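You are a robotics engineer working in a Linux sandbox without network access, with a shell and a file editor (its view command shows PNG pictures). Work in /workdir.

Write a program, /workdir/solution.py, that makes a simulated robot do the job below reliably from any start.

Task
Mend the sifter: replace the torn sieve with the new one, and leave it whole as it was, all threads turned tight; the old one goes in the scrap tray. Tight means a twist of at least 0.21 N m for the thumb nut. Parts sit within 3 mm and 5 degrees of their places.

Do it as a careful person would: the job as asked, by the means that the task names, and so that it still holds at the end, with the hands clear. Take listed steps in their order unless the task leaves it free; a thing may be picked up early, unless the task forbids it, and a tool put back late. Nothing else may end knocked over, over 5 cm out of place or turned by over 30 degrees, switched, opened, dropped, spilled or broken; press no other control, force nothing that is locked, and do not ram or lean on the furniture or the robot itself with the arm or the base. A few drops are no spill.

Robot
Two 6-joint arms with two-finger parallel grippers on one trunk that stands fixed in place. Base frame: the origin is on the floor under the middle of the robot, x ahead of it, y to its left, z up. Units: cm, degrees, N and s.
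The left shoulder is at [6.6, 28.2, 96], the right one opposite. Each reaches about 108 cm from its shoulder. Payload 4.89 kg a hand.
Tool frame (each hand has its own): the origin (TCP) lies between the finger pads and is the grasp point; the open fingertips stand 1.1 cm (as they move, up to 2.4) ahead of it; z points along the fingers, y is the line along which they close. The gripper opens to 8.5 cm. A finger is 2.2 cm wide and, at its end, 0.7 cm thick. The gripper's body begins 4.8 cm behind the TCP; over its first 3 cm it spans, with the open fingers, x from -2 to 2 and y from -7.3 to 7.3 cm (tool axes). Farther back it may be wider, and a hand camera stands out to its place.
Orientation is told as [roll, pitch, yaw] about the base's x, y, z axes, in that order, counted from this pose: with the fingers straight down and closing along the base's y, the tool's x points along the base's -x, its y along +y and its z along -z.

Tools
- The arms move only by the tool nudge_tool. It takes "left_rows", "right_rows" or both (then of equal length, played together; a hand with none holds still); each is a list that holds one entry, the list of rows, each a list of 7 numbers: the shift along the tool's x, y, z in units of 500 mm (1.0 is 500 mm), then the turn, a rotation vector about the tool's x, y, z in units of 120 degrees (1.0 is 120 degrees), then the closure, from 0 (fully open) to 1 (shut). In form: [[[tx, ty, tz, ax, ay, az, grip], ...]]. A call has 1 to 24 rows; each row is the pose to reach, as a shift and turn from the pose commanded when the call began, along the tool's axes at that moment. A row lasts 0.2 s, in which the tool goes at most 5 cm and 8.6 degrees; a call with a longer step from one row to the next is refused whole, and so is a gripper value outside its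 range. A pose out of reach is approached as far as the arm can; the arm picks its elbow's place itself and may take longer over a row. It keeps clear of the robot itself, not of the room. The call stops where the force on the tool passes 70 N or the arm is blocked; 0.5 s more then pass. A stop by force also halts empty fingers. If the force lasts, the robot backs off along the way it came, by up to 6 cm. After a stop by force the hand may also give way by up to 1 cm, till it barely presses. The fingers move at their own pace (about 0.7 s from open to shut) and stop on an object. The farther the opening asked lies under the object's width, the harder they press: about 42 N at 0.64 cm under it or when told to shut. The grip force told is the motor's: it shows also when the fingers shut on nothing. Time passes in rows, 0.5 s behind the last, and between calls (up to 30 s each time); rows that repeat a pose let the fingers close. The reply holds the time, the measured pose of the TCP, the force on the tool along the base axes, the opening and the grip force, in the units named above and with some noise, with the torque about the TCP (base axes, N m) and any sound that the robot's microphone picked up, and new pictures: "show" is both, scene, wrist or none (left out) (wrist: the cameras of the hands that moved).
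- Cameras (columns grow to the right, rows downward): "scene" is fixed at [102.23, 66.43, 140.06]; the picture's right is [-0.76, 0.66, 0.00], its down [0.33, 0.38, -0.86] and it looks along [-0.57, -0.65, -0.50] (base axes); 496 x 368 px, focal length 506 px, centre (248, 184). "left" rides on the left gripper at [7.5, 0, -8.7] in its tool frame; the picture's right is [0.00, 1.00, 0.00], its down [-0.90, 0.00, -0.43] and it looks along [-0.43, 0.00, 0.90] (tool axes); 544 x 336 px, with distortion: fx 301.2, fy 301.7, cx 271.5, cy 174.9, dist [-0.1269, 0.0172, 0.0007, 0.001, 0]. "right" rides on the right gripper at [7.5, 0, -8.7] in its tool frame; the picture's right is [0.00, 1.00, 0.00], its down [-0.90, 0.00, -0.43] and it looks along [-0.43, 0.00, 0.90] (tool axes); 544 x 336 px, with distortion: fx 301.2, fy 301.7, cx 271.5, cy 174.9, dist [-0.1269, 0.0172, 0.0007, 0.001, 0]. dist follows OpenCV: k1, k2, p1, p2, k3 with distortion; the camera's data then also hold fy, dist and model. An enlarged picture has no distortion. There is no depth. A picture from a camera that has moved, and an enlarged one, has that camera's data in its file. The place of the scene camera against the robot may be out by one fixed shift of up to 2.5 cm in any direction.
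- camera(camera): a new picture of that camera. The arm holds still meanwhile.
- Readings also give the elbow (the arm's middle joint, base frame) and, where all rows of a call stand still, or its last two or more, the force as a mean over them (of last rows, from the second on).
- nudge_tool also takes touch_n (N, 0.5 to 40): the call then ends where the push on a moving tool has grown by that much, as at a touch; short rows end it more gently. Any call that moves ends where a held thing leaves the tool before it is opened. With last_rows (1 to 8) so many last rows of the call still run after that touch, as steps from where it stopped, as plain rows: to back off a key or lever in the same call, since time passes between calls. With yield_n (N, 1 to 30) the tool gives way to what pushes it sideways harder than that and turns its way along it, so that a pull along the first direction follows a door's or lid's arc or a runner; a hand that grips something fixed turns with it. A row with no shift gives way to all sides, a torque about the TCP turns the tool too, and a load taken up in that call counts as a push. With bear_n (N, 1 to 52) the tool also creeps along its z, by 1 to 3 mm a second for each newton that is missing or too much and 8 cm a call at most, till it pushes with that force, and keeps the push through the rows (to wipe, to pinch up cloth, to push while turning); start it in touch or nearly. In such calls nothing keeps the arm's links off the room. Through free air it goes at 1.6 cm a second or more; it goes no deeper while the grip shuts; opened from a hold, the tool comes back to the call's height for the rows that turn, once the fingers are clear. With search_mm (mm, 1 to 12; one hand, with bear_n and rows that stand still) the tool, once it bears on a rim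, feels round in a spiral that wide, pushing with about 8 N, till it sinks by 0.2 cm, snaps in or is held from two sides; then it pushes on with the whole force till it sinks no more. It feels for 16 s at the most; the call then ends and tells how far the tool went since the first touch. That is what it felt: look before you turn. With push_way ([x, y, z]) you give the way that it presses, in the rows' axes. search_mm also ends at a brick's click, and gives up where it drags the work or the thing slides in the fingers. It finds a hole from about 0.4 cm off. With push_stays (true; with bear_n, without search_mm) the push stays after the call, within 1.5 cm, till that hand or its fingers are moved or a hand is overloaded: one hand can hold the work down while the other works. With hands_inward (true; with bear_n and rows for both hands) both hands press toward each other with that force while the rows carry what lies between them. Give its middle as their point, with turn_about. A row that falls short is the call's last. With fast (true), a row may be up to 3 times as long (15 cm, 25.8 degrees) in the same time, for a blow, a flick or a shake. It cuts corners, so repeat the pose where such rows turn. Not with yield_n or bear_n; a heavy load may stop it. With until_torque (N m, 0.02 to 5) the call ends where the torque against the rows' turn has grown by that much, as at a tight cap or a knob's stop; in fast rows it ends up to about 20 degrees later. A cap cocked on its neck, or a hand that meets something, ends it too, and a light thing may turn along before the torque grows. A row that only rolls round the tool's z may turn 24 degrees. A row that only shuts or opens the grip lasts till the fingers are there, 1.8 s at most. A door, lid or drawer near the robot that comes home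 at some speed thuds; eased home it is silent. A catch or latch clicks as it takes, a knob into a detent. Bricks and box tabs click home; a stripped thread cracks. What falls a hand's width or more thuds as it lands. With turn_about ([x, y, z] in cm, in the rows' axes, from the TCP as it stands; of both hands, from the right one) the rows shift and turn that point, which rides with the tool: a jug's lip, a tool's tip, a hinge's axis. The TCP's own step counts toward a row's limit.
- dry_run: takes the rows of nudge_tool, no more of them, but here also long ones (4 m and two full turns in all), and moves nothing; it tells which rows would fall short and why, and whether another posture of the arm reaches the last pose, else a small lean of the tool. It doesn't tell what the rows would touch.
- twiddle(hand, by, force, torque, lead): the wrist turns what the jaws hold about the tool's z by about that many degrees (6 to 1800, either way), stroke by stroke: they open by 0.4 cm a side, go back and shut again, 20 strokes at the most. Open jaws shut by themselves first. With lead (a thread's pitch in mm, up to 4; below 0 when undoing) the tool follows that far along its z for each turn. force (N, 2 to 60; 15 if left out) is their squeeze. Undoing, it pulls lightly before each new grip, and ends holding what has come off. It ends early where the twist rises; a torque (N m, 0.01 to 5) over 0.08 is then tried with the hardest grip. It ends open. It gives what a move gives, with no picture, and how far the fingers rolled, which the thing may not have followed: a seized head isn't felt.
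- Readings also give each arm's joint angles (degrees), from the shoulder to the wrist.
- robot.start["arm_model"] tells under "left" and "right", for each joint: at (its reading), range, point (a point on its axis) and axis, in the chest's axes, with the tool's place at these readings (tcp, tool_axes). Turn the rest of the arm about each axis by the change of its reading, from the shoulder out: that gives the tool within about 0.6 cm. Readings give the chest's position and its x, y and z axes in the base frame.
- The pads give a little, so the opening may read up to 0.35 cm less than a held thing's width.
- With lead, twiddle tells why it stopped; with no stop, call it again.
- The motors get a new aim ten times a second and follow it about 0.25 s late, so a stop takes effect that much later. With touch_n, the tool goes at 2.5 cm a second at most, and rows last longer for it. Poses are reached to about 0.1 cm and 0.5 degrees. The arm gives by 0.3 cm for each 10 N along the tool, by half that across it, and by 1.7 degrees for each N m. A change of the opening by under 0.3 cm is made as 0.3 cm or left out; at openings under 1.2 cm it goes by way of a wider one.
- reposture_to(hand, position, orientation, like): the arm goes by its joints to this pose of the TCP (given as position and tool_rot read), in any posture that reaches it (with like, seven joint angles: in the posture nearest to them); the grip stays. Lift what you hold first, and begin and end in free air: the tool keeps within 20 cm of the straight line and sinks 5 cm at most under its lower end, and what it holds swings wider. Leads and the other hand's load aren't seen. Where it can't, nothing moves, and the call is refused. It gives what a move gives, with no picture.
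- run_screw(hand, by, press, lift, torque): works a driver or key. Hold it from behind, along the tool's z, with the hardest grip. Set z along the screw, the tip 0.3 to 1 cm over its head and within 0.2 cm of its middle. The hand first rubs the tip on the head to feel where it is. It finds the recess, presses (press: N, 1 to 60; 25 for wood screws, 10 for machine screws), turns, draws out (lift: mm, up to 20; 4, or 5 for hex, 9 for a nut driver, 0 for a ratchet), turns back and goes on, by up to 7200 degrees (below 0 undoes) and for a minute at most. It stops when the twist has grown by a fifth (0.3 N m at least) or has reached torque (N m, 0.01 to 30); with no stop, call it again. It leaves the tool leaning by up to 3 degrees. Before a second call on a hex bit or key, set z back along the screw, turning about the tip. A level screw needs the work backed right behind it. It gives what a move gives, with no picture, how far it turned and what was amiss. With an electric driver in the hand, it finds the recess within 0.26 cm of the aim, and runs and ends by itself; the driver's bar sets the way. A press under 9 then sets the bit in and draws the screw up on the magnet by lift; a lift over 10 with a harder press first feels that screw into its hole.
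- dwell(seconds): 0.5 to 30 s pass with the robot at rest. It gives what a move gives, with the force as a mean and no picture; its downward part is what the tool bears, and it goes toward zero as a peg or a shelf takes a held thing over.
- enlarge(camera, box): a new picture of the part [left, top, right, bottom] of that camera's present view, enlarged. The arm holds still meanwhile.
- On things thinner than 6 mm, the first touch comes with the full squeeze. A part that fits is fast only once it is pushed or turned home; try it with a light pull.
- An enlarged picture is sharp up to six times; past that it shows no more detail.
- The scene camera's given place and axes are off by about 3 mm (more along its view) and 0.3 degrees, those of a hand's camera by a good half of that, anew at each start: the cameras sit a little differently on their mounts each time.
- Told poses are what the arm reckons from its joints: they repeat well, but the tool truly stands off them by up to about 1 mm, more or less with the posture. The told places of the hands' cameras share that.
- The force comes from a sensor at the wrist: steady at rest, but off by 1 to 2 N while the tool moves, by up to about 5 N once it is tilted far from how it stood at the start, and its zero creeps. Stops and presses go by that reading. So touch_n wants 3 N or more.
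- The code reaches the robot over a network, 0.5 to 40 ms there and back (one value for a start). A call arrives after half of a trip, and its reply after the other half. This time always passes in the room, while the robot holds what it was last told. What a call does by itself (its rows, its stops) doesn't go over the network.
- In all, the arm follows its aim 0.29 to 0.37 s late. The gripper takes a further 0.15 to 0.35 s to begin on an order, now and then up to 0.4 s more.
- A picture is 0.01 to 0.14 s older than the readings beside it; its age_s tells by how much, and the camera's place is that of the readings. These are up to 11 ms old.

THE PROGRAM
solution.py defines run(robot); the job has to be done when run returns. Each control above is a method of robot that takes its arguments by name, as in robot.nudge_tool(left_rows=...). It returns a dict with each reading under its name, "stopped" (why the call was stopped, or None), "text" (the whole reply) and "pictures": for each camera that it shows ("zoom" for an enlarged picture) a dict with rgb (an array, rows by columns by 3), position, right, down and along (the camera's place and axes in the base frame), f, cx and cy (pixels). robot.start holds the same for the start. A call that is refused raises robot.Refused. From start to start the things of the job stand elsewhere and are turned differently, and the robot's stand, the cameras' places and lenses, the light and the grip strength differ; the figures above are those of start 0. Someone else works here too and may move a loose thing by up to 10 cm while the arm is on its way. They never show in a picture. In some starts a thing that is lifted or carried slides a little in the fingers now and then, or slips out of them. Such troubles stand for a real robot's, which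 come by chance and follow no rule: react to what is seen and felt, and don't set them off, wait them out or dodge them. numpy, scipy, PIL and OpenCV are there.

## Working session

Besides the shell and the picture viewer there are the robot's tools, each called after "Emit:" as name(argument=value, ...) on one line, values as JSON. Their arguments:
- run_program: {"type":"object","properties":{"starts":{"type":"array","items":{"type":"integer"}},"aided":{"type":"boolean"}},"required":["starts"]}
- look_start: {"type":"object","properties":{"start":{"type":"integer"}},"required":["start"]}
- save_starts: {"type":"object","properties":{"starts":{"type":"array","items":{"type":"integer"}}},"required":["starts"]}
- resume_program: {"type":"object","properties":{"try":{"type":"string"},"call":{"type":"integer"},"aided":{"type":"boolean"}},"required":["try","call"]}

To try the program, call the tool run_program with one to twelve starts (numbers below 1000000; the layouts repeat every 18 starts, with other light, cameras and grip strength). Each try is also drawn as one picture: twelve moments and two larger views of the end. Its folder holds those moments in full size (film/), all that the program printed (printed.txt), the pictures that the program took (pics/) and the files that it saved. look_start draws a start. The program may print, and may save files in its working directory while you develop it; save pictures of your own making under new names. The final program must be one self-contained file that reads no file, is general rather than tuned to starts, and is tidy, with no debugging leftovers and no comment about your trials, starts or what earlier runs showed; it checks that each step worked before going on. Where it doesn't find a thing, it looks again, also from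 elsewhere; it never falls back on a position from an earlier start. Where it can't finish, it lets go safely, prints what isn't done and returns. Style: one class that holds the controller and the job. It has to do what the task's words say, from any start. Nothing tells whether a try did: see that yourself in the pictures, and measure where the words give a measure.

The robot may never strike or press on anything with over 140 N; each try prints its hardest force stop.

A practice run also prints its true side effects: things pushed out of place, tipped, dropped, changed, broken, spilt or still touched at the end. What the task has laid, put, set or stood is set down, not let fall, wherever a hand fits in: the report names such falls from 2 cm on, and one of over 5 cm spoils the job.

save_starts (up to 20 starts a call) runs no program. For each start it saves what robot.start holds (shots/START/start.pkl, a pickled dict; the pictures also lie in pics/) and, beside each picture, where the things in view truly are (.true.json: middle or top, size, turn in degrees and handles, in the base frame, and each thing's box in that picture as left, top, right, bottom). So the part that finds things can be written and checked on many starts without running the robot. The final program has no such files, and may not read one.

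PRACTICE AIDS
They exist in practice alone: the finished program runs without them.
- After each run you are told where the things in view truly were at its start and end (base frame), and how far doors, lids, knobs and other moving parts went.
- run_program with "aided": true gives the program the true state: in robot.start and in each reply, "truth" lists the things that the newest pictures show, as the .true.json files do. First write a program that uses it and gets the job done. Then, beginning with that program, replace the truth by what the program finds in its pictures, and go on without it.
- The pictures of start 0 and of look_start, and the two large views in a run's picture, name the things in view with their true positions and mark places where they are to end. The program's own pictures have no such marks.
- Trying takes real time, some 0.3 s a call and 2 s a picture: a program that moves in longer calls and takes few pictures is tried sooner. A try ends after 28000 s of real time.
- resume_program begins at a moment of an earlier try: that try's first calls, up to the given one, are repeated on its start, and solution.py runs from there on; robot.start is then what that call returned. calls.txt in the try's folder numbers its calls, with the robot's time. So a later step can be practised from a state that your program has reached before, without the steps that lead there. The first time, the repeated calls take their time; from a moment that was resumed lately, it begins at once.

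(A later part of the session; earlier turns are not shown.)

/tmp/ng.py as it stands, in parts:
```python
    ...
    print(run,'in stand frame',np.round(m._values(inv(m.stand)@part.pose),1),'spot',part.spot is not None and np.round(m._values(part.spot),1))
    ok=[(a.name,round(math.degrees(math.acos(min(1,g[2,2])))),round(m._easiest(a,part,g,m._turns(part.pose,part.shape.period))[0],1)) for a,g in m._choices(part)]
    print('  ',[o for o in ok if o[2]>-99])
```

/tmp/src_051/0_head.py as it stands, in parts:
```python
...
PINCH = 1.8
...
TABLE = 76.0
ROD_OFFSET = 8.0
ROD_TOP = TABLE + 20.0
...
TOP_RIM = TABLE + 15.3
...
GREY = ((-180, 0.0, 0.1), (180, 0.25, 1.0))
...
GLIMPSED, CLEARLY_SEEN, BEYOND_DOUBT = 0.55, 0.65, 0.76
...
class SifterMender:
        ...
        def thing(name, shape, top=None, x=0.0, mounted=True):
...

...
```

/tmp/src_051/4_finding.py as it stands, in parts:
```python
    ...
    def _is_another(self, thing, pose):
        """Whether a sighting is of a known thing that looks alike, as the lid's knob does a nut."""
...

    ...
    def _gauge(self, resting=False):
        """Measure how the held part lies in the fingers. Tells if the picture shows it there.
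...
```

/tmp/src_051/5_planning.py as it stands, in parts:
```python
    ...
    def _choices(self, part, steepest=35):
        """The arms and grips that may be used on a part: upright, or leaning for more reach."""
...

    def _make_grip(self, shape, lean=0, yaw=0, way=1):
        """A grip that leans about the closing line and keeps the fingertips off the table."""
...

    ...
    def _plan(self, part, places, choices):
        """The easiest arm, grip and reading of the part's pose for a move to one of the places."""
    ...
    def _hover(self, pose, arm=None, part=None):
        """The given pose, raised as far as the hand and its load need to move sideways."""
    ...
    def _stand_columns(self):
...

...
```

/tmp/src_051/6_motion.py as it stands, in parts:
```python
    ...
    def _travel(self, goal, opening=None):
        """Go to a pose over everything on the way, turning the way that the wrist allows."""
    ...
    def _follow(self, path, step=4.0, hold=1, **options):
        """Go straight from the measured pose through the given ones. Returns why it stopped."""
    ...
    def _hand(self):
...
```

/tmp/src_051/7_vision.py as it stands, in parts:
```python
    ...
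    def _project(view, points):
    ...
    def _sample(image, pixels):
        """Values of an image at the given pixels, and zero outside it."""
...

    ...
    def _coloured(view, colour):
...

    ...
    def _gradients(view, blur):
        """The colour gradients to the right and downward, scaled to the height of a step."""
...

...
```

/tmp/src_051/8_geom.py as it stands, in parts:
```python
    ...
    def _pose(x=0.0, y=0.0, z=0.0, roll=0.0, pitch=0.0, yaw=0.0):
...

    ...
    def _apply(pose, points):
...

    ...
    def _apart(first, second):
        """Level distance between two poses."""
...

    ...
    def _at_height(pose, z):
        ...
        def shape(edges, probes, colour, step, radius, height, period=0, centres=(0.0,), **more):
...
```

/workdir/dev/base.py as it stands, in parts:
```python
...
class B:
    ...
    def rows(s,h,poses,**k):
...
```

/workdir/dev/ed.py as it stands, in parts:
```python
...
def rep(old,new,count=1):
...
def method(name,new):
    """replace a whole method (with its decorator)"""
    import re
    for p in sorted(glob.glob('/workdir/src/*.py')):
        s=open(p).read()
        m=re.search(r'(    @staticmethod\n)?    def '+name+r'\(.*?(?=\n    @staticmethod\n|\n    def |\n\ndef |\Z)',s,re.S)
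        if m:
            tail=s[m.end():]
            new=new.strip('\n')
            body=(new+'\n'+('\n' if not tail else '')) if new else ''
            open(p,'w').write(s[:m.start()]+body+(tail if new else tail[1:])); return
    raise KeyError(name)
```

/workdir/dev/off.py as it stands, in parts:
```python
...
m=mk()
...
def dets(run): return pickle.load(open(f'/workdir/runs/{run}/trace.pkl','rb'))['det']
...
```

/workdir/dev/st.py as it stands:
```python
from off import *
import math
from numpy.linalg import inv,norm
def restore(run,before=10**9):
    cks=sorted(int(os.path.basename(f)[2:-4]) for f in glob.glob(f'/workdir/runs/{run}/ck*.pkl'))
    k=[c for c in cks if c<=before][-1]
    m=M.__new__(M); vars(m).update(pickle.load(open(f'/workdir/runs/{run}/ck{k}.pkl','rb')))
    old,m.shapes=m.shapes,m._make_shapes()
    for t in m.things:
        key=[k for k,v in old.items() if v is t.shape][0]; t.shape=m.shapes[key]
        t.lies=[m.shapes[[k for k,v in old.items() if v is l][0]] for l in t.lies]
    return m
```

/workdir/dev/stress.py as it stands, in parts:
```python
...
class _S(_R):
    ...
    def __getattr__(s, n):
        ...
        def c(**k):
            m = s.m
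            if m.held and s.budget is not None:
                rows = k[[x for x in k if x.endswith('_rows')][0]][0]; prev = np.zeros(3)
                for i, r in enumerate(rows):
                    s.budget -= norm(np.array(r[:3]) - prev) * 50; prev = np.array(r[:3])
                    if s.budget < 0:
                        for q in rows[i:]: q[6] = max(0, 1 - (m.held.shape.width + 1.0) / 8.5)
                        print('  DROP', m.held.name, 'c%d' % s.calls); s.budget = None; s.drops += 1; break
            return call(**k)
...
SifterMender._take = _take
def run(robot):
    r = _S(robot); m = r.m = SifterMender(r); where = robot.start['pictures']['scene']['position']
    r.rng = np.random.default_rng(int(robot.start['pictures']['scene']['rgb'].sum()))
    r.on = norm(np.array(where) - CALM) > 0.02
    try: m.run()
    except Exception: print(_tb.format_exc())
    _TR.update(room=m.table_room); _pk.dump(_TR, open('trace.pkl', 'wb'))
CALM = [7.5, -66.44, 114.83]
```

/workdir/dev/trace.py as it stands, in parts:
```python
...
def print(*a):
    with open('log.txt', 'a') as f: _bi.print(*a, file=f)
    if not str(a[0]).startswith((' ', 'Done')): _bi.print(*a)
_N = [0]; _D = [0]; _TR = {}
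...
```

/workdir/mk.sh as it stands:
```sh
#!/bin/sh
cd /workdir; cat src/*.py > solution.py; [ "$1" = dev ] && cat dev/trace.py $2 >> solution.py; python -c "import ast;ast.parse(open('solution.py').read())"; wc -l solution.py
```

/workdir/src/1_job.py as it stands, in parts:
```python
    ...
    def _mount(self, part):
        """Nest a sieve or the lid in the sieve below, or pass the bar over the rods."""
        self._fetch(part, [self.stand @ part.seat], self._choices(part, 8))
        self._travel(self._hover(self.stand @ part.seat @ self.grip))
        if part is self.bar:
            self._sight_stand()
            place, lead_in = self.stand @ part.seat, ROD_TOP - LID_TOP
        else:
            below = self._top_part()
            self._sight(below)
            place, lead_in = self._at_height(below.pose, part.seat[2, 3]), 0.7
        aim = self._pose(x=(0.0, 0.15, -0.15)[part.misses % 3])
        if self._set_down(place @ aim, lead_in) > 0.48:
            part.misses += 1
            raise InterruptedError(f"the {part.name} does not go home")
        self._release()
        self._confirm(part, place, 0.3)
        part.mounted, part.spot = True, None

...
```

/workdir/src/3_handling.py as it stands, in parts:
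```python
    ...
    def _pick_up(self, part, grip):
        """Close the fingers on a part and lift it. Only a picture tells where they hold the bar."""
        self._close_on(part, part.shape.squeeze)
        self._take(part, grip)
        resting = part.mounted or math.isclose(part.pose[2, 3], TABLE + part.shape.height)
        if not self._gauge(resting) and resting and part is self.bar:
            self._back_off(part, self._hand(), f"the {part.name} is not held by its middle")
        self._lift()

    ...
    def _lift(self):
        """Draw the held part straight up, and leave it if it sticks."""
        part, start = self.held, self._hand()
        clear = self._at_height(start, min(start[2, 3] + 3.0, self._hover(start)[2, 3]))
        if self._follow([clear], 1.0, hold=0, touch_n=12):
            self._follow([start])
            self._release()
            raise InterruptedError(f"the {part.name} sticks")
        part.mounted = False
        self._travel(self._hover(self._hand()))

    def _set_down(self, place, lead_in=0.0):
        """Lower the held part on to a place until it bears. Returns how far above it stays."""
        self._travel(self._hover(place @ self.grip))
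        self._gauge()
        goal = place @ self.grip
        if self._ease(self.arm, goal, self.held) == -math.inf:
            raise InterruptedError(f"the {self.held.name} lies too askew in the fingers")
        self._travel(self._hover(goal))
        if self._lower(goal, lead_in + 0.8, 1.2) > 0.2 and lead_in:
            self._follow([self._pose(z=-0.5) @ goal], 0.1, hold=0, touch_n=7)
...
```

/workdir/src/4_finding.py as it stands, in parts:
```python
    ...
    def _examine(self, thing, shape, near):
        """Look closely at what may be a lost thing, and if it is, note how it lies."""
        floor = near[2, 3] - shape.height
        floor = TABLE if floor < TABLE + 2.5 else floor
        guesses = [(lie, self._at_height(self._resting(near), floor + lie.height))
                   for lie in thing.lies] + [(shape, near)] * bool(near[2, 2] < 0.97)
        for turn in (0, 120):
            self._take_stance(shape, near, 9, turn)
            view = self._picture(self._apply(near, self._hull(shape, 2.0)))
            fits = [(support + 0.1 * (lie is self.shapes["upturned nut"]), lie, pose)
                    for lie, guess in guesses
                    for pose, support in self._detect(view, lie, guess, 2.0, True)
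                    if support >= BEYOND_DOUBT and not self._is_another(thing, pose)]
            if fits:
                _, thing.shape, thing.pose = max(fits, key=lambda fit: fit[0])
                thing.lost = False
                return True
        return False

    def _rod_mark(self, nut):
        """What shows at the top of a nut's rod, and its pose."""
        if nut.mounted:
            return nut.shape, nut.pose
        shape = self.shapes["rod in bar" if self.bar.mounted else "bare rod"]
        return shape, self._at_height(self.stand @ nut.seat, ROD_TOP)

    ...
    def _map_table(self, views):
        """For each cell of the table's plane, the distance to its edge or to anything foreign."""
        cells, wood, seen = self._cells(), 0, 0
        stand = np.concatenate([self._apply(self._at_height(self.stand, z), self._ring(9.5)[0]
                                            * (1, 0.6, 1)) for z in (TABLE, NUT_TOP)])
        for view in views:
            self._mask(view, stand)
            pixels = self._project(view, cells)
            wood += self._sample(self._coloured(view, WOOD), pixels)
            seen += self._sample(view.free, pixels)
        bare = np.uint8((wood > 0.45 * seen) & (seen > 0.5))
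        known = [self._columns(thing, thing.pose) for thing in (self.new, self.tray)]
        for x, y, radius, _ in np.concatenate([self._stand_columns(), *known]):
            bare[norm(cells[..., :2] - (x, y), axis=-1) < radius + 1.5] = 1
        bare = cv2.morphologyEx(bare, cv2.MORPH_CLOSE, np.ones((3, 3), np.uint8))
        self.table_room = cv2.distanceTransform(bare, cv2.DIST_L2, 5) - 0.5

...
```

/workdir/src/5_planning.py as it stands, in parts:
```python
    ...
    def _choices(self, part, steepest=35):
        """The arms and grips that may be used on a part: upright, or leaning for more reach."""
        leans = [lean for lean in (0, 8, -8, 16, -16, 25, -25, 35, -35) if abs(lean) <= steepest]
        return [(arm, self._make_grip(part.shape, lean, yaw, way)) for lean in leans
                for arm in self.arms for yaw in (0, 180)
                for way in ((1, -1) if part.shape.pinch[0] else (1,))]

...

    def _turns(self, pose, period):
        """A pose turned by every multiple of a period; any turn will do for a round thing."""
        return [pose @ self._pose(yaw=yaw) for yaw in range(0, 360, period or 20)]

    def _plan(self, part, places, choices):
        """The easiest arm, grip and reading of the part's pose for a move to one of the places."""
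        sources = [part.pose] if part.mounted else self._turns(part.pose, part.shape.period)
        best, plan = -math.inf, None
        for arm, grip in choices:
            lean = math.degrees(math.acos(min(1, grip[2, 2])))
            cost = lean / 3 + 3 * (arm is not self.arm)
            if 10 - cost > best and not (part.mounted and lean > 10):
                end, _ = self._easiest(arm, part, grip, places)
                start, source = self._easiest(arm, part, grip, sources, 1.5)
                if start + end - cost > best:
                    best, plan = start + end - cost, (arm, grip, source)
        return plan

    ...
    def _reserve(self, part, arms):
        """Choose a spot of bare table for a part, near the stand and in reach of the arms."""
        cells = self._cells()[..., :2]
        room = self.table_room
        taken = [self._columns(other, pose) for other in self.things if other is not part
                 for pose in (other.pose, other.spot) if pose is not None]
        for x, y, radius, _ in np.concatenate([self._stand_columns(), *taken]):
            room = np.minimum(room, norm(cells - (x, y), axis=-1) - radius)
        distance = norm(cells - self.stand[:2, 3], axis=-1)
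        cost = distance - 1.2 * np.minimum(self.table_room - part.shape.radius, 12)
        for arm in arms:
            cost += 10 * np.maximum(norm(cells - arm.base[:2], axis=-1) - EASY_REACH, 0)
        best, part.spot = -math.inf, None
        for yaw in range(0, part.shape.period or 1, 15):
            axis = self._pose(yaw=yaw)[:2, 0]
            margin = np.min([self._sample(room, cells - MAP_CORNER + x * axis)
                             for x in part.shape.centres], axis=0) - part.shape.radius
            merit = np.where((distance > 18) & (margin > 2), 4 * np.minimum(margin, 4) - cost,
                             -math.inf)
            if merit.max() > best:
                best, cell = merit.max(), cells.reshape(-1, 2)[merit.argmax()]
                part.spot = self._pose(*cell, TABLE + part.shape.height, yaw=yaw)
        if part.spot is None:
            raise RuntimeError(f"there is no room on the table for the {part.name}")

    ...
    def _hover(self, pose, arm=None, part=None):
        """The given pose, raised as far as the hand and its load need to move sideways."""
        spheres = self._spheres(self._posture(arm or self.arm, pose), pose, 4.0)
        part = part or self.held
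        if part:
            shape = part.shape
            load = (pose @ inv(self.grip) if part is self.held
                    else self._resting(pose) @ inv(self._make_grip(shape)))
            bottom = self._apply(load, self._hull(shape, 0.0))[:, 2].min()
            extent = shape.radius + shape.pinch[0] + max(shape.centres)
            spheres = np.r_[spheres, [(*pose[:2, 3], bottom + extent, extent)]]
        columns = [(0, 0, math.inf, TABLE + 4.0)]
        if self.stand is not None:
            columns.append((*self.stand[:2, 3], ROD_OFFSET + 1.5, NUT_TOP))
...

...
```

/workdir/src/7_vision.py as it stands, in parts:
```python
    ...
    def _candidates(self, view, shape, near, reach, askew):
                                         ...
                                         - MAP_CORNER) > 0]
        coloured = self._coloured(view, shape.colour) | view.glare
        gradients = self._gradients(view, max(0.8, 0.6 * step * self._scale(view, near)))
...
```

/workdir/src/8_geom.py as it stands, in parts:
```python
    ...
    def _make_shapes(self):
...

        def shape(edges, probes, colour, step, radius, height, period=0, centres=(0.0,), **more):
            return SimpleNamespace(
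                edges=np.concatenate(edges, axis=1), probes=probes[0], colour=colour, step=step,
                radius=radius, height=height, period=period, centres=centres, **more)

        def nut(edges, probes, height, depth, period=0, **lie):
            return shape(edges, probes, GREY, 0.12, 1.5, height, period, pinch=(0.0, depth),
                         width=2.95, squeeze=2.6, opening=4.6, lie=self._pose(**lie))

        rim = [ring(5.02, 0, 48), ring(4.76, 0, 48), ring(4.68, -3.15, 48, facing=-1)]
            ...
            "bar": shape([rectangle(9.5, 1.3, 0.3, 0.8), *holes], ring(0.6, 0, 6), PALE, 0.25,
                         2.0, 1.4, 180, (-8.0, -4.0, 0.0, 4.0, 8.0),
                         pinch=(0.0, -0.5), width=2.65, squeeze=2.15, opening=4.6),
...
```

View /workdir/pics/a1.png

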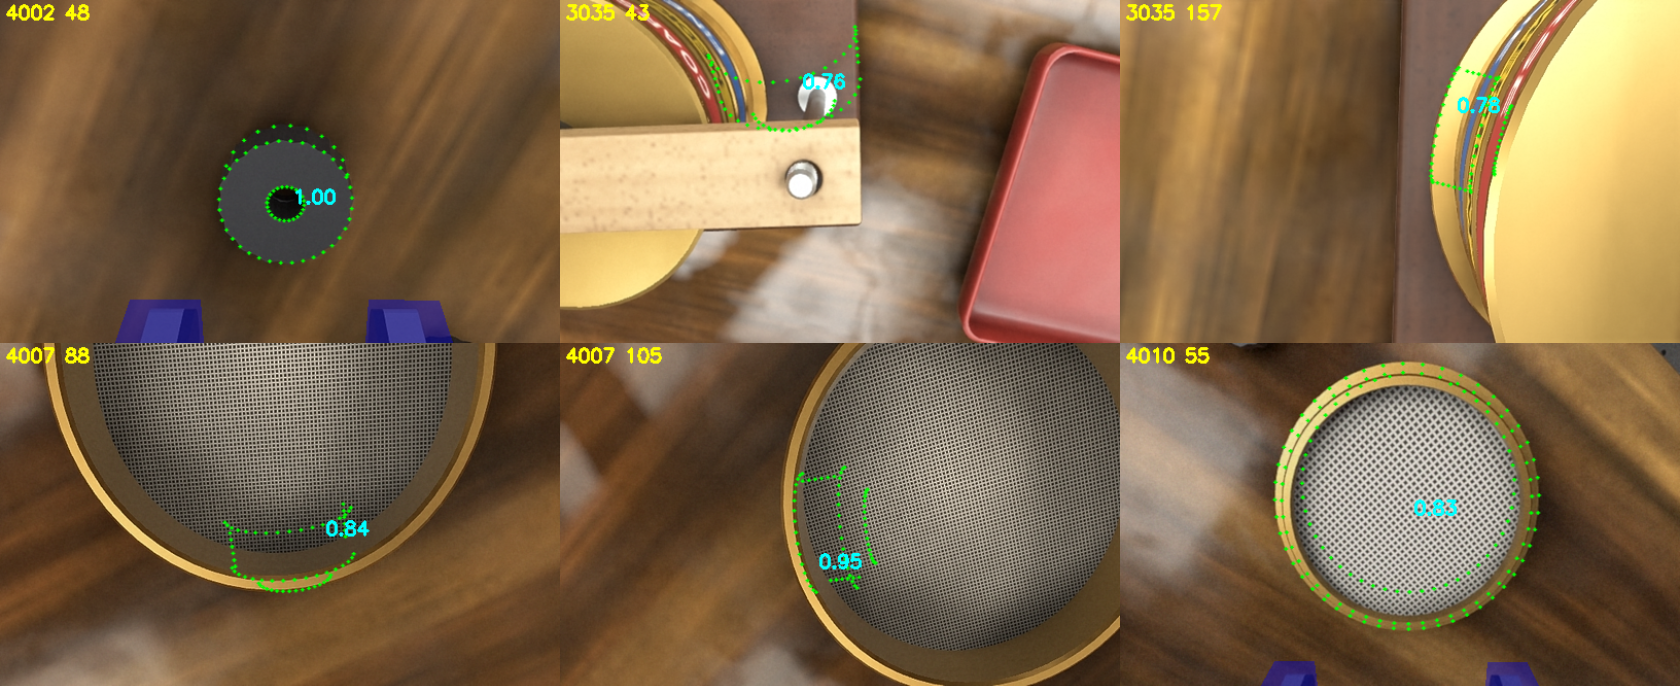

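```bash
cd /workdir; python - <<'E'
import sys; sys.path.insert(0,'dev')
from ed import *
# plain surface
rep('''                    if support >= BEYOND_DOUBT and not self._is_another(thing, pose)]
''','''                    if support >= BEYOND_DOUBT and not self._is_another(thing, pose)
                    and (thing.seat[0, 3] == 0 or self._is_plain(view, lie, pose))]
''')
rep('''    def _rod_mark(self, nut):''','''    def _is_plain(self, view, shape, pose):
        """Whether a sighting has a nut's plain surface. Any outline finds edges in a mesh."""
        contrast = norm(np.concatenate(self._gradients(view, 0.8), axis=-1), axis=-1)
        probes = self._apply(pose, np.r_[0.7 * shape.probes, 1.3 * shape.probes])
        plain = self._coloured(view, DULL_GREY) & (contrast < 0.14)
        return self._sample(plain, self._project(view, probes)).mean() > 0.45

    def _rod_mark(self, nut):'''.replace('DULL_GREY','shape.colour'))
# the stand's base
method('_stand_columns','''    def _stand_columns(self, margin=0.0):
        base = itertools.product(np.linspace(-9.4, 9.4, 17), np.linspace(-5.9, 5.9, 11))
        columns = np.array([(x, y, 0.7 + margin, TABLE + 1.8) for x, y in base]
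                           + [(x, 0, 0.8, ROD_TOP - 0.8) for x in (-ROD_OFFSET, ROD_OFFSET)])
        columns[:, :2] = self._apply(self.stand, columns[:, :3] * (1, 1, 0))[:, :2]
        return columns
''')
rep("np.concatenate([self._stand_columns(), *known])","np.concatenate([self._stand_columns(2.5), *known])")
rep("np.concatenate([self._stand_columns(), *taken])","np.concatenate([self._stand_columns(2.3), *taken])")
# off-centre grips
method('_choices','''    def _choices(self, part, exact=False):
        """The arms and grips that may be used on a part.

        Unless it is to be fitted, they may lean far and lie off its middle, for reach or room.
        """
        leans = (0, 8, -8, 16, -16, 25, -25, 35, -35, 48, -48)[:3 if exact else None]
        return [(arm, self._pose(x=shift) @ self._make_grip(part.shape, lean, yaw, way))
                for shift in part.shape.shifts[:1 if exact else None] for lean in leans
                for arm in self.arms for yaw in (0, 180)
                for way in ((1, -1) if part.shape.pinch[0] else (1,))]
''')
rep("self._choices(part, 8)","self._choices(part, exact=True)")
rep('''            cost = lean / 3 + 3 * (arm is not self.arm)
            if 10 - cost > best and not (part.mounted and lean > 10):''','''            shifted = not self._is_central(grip)
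            cost = lean / 3 + 12 * shifted + 3 * (arm is not self.arm)
            if 10 - cost > best and not (part.mounted and (lean > 10 or shifted)):''')
rep('''    def _turns(self, pose, period):''','''    @staticmethod
    def _is_central(grip):
        return abs(grip[0, 3] - PINCH * grip[0, 2]) < 0.1

    def _turns(self, pose, period):''')
rep('''        if not self._gauge(resting) and resting and part is self.bar:
''','''        if not self._gauge(resting) and resting and part is self.bar and self._is_central(grip):
''')
rep('''        def shape(edges, probes, colour, step, radius, height, period=0, centres=(0.0,), **more):
            return SimpleNamespace(
                edges=np.concatenate(edges, axis=1), probes=probes[0], colour=colour, step=step,
                radius=radius, height=height, period=period, centres=centres, **more)
''','''        def shape(edges, probes, colour, step, radius, height, period=0, centres=(0,),
                  shifts=(0,), **more):
            return SimpleNamespace(
                edges=np.concatenate(edges, axis=1), probes=probes[0], colour=colour, step=step,
                radius=radius, height=height, period=period, centres=centres, shifts=shifts,
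                **more)
''')
rep('''            return shape(edges, probes, GREY, 0.12, 1.5, height, period, pinch=(0.0, depth),
                         width=2.95, squeeze=2.6, opening=4.6, lie=self._pose(**lie))
''','''            return shape(edges, probes, GREY, 0.12, 1.5, height, period, shifts=(0, -0.7, 0.7),
                         pinch=(0.0, depth), width=2.95, squeeze=2.6, opening=4.6,
                         lie=self._pose(**lie))
''')
rep('''2.0, 1.4, 180, (-8.0, -4.0, 0.0, 4.0, 8.0),''','''2.0, 1.4, 180, (-8, -4, 0, 4, 8), (0, -4, 4, -8, 8),''')
rep('''            extent = shape.radius + shape.pinch[0] + max(shape.centres)
''','''            extent = shape.radius + max(shape.centres) + self._apart(load, pose)
''')
# out from under the bar
rep('''        part.mounted = False
        self._travel(self._hover(self._hand()))
''','''        part.mounted = False
        self._leave_nook()
        self._travel(self._hover(self._hand()))

    def _leave_nook(self):
        """Take a nut that has fallen beside a rod out from under the bar."""
        load = self._hand() @ inv(self.grip)
        for nut in self.nuts:
            away = (load - self.stand @ nut.seat)[:2, 3]
            if norm(away) < 4.0 and load[2, 3] < TOP_RIM:
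                self._follow([self._pose(*away * (4.5 / norm(away) - 1)) @ self._hand()])
''')
E
cat > /tmp/pl2.py <<'E'
import sys; sys.path.insert(0,'/workdir/dev')
from off import *
T=[];F=[]
for d in sorted(glob.glob('/workdir/runs/0[345]*')):
    run=os.path.basename(d)
    try: D=dets(run)
    except Exception: continue
    for n,sh,near,reach,r in D:
        if 'nut' in sh and reach==2.0 and r and r[0][1]>=.76:
            v=load(run,n); s=m.shapes[sh]; p=r[0][0]
            c=np.linalg.norm(np.concatenate(m._gradients(v,0.8),axis=-1),axis=-1)
            b=m._sample(m._coloured(v,s.colour)&(c<.14),m._project(v,m._apply(p,np.r_[.7*s.probes,1.3*s.probes]))).mean()
            true=any(x['name']=='thumb nut' and 'centre' in x and np.linalg.norm(np.array(x['centre'][:2])-p[:2,3])<1.6 for x in v.d['truth'] or [])
            (T if true else F).append((round(float(b),2),run[:3]+run[9:],n,sh[:7],round(float(r[0][1]),2)))
print(len(T),sorted(T)[:10]); print(len(F),sorted(F)[-5:])
E
python /tmp/pl2.py; python /tmp/ng.py
```

```text
173 [(0.71, '0514009', 48, 'nut on ', 0.95), (0.72, '0514008', 132, 'nut', 0.77), (0.76, '0514009', 46, 'nut on ', 0.94), (0.77, '0514002', 34, 'nut on ', 0.8), (0.78, '0514009', 160, 'nut', 0.85), (0.79, '0514009', 53, 'nut on ', 0.89), (0.79, '0514009', 53, 'nut on ', 0.89), (0.81, '0514009', 51, 'nut on ', 0.94), (0.81, '0514009', 55, 'nut on ', 0.95), (0.81, '0514009', 57, 'nut on ', 0.91)]
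25 [(0.2, '0514007', 101, 'nut on ', 0.92), (0.24, '0514007', 81, 'nut on ', 0.89), (0.29, '0514007', 105, 'nut on ', 0.92), (0.38, '0483035', 43, 'nut on ', 0.76), (1.0, '0514002', 48, 'nut', 1.0)]
051_start4005 in stand frame [-12.9   2.9  77.6   0.    0.   78.6] spot [88.  38.  77.6  0.   0.   0. ]
   [('left', 8, np.float64(2.9)), ('left', 8, np.float64(2.9)), ('left', 16, np.float64(4.0)), ('left', 16, np.float64(4.0)), ('left', 25, np.float64(4.0)), ('left', 25, np.float64(4.0)), ('left', 35, np.float64(3.6)), ('left', 35, np.float64(4.1)), ('left', 35, np.float64(4.1)), ('left', 35, np.float64(3.6)), ('left', 48, np.float64(4.3)), ('left', 48, np.float64(4.1)), ('left', 48, np.float64(4.1)), ('left', 48, np.float64(4.3)), ('left', 8, np.float64(3.6)), ('left', 16, np.float64(3.3)), ('left', 16, np.float64(4.6)), ('left', 16, np.float64(2.6)), ('left', 25, np.float64(3.3)), ('left', 25, np.float64(4.6)), ('left', 25, np.float64(2.5)), ('left', 35, np.float64(2.9)), ('left', 35, np.float64(3.4)), ('left', 35, np.float64(4.6)), ('left', 35, np.float64(4.2)), ('left', 48, np.float64(3.6)), ('left', 48, np.float64(3.4)), ('left', 48, np.float64(4.6)), ('left', 48, np.float64(4.8)), ('left', 8, np.float64(3.6)), ('left', 16, np.float64(2.6)), ('left', 16, np.float64(4.6)), ('left', 16, np.float64(3.3)), ('left', 25, np.float64(2.5)), ('left', 25, np.float64(4.6)), ('left', 25, np.float64(3.3)), ('left', 35, np.float64(4.2)), ('left', 35, np.float64(4.6)), ('left', 35, np.float64(3.4)), ('left', 35, np.float64(2.9)), ('left', 48, np.float64(4.8)), ('left', 48, np.float64(4.6)), ('left', 48, np.float64(3.4)), ('left', 48, np.float64(3.6))]
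051_start4011 in stand frame [-13.    4.9  77.6   0.    0.   81. ] spot [68.  23.  77.6  0.   0.   0. ]
   [('left', 8, np.float64(3.8)), ('left', 8, np.float64(3.8)), ('left', 16, np.float64(3.2)), ('left', 16, np.float64(4.0)), ('left', 16, np.float64(4.0)), ('left', 16, np.float64(3.2)), ('left', 25, np.float64(3.3)), ('left', 25, np.float64(4.1)), ('left', 25, np.float64(4.1)), ('left', 25, np.float64(3.3)), ('left', 35, np.float64(4.3)), ('left', 35, np.float64(4.1)), ('left', 35, np.float64(4.1)), ('left', 35, np.float64(4.3)), ('left', 48, np.float64(4.3)), ('left', 48, np.float64(4.2)), ('left', 48, np.float64(4.2)), ('left', 48, np.float64(4.3)), ('left', 0, np.float64(3.1)), ('left', 8, np.float64(3.1)), ('left', 8, np.float64(4.5)), ('left', 8, np.float64(2.8)), ('left', 16, np.float64(3.3)), ('left', 16, np.float64(4.7)), ('left', 16, np.float64(3.5)), ('left', 25, np.float64(2.8)), ('left', 25, np.float64(3.4)), ('left', 25, np.float64(4.6)), ('left', 25, np.float64(3.8)), ('left', 35, np.float64(3.6)), ('left', 35, np.float64(3.4)), ('left', 35, np.float64(4.6)), ('left', 35, np.float64(4.8)), ('left', 48, np.float64(3.6)), ('left', 48, np.float64(3.5)), ('left', 48, np.float64(4.6)), ('left', 48, np.float64(4.8)), ('left', 0, np.float64(3.1)), ('left', 8, np.float64(2.8)), ('left', 8, np.float64(4.5)), ('left', 8, np.float64(3.1)), ('left', 16, np.float64(3.5)), ('left', 16, np.float64(4.7)), ('left', 16, np.float64(3.3)), ('left', 25, np.float64(3.8)), ('left', 25, np.float64(4.6)), ('left', 25, np.float64(3.4)), ('left', 25, np.float64(2.8)), ('left', 35, np.float64(4.8)), ('left', 35, np.float64(4.6)), ('left', 35, np.float64(3.4)), ('left', 35, np.float64(3.6)), ('left', 48, np.float64(4.8)), ('left', 48, np.float64(4.6)), ('left', 48, np.float64(3.5)),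 ('left', 48, np.float64(3.6))]
051_start4003 in stand frame [  3.5 -15.8  77.4   0.    0.    2.2] spot [ 91.   36.   77.4   0.    0.  120. ]
   []
051_start4004 in stand frame [ 3.7  8.4 77.4  0.   0.  -6.1] spot [70.  34.  77.4  0.   0.  30. ]
   []
```

```bash
cd /workdir; python - <<'E'
import sys; sys.path.insert(0,'dev')
from ed import *
rep(".mean() > 0.45\n\n    def _rod",".mean() > 0.55\n\n    def _rod")
rep("(0, -4, 4, -8, 8),","(0, -4, 4, -8.7, 8.7),")
rep("(0, 8, -8, 16, -16, 25, -25, 35, -35, 48, -48)","(0, 8, -8, 16, -16, 25, -25, 35, -35)")
E
python /tmp/ng.py | cut -c1-150; cat > /tmp/cov.py <<'E'
import sys; sys.path.insert(0,'/workdir/dev')
from st import *
from multiprocessing import Pool
def one(a):
    run,x,y,sh=a
    m=G[run]; part=m.things[0]; part.mounted=False; part.shape=m.shapes[sh]
    on=abs(x)<10 and abs(y)<6.5
    if math.hypot(x,y)<7.1 or math.hypot(abs(x)-8,y)<2.2: return ' '
    if not on and math.hypot(max(abs(x)-10,0),max(abs(y)-6.5,0))<1.45: return ' '
    part.pose=m.stand@m._pose(x,y,76+1.8*on+part.shape.height,yaw=hash((x,y))%360)
    spot=m._at_height(part.spot,76+part.shape.height)
    p=m._plan(part,m._turns(spot,0),m._choices(part))
    return '#' if p is None else '.' if m._is_central(p[1]) else 's'
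G={r:restore(r,60) for r in ('051_start4005','051_start4011')}
if __name__=='__main__':
  xs=np.arange(-16,16.1,1.5); ys=(-11,-9.5,-8,-6,-4.5,-3,-1.5,0,1.5,3,4.5,6,8,9.5,11)
  with Pool(os.cpu_count()) as P:
    R=[P.map(one,[(r,x,y,sh) for y in ys for x in xs]) for r,sh in (('051_start4005','nut'),('051_start4011','nut'),('051_start4011','nut on edge'))]
  for i,y in enumerate(ys): print('%5.1f'%y,'  |  '.join(''.join(r[i*len(xs):(i+1)*len(xs)]) for r in R))
E
nproc; time OMP_NUM_THREADS=1 python /tmp/cov.py
```

```text
051_start4005 in stand frame [-12.9   2.9  77.6   0.    0.   78.6] spot [88.  38.  77.6  0.   0.   0. ]
   [('left', 8, np.float64(2.9)), ('left', 8, np.float64(2.9)), ('left', 16, np.float64(4.0)), ('left', 16, np.float64(4.0)), ('left', 25, np.float64(
051_start4011 in stand frame [-13.    4.9  77.6   0.    0.   81. ] spot [68.  23.  77.6  0.   0.   0. ]
   [('left', 8, np.float64(3.8)), ('left', 8, np.float64(3.8)), ('left', 16, np.float64(3.2)), ('left', 16, np.float64(4.0)), ('left', 16, np.float64(
051_start4003 in stand frame [  3.5 -15.8  77.4   0.    0.    2.2] spot [ 91.   36.   77.4   0.    0.  120. ]
   []
051_start4004 in stand frame [ 3.7  8.4 77.4  0.   0.  -6.1] spot [70.  34.  77.4  0.   0.  30. ]
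   [('left', 0, np.float64(3.3)), ('left', 8, np.float64(3.3)), ('left', 8, np.float64(3.3)), ('left', 16, np.float64(3.4)), ('left', 25, np.float64(2
2
-11.0 ......................  |  s.....................  |  s#....................
 -9.5 ......................  |  s.....................  |  ##...#.......#s#......
 -8.0 ......ss..s.ss.ss.....  |  ......ss..s.sssss.....  |  #....#s####s##s#s.##..
 -6.0 .... ....     .... ...  |  .... ....     .... ...  |  ..#. #.#s     s..# #..
 -4.5 .... ..s       ... ...  |  .... ..s       ... ...  |  .s.s .##       ### ...
 -3.0 .... .#        #.. s..  |  .... .#        #.. ...  |  ...# ##        ##s ...
 -1.5 ....               #..  |  ....               ...  |  ..##               ##.
  0.0 ...s               #..  |  ...s               ...  |  ...s               s..
  1.5 ...s               #s.  |  ...s               ...  |  ...#               s..
  3.0 ...s ##        ### #s.  |  ...s .#        #ss ...  |  ..## ##        ### #s.
  4.5 ...s s##       ### ##.  |  ...s ..s       #s. ...  |  ..s# .##       ##s #..
  6.0 .... .s##     #### ###  |  .... ....     #... ...  |  .... #.s#     ##.# ...
  8.0 .....#################  |  ......ssssss##sss.....  |  .....##s###########...
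  9.5 ......s###############  |  ......................  |  ....s#.#.s..s#.##s....
 11.0 ..........s###########  |  ......................  |  ........#..s#.#.......
real	5m5.189s
user	9m23.092s
sys	0m0.113s
```

```bash
cd /workdir; python - <<'E'
s=open('dev/stress.py').read()
s=s.replace("""                        for q in rows[i:]: q[6]""","""                        del rows[i + 1:]; rows += [list(rows[-1]), list(rows[-1])][:24 - len(rows)]
                        for q in rows[i:]: q[6]""")
s=s.replace("def run(robot):","""_pr = print; _MS = []
def print(*a):
    _pr(*a)
    if str(a[0]).startswith('Trying'):
        _MS.append(a[0])
        if len(_MS) >= 5 and len(set(_MS[-5:])) == 1 and 'slipped' not in a[0]: _MS.clear(); raise RuntimeError('dev: looping')
def run(robot):""")
s=s.replace("r.on = norm(np.array(where) - CALM) > 0.02","r.on = True")
s=s[:s.index('CALM =')]
open('dev/stress.py','w').write(s)
t=open('dev/trace.py').read()
t=t.replace("if not str(a[0]).startswith((' ', 'Done')): _bi.print(*a)","if not str(a[0]).startswith((' ', 'Done', 'Trying')): _bi.print(str(a[0])[:600].split('Not done')[0])")
open('dev/trace.py','w').write(t)
E
./mk.sh dev dev/stress.py; awk 'length>100{print FILENAME": "FNR}' src/*.py; cp -r src /tmp/src_052
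```

```text
1556 solution.py
```

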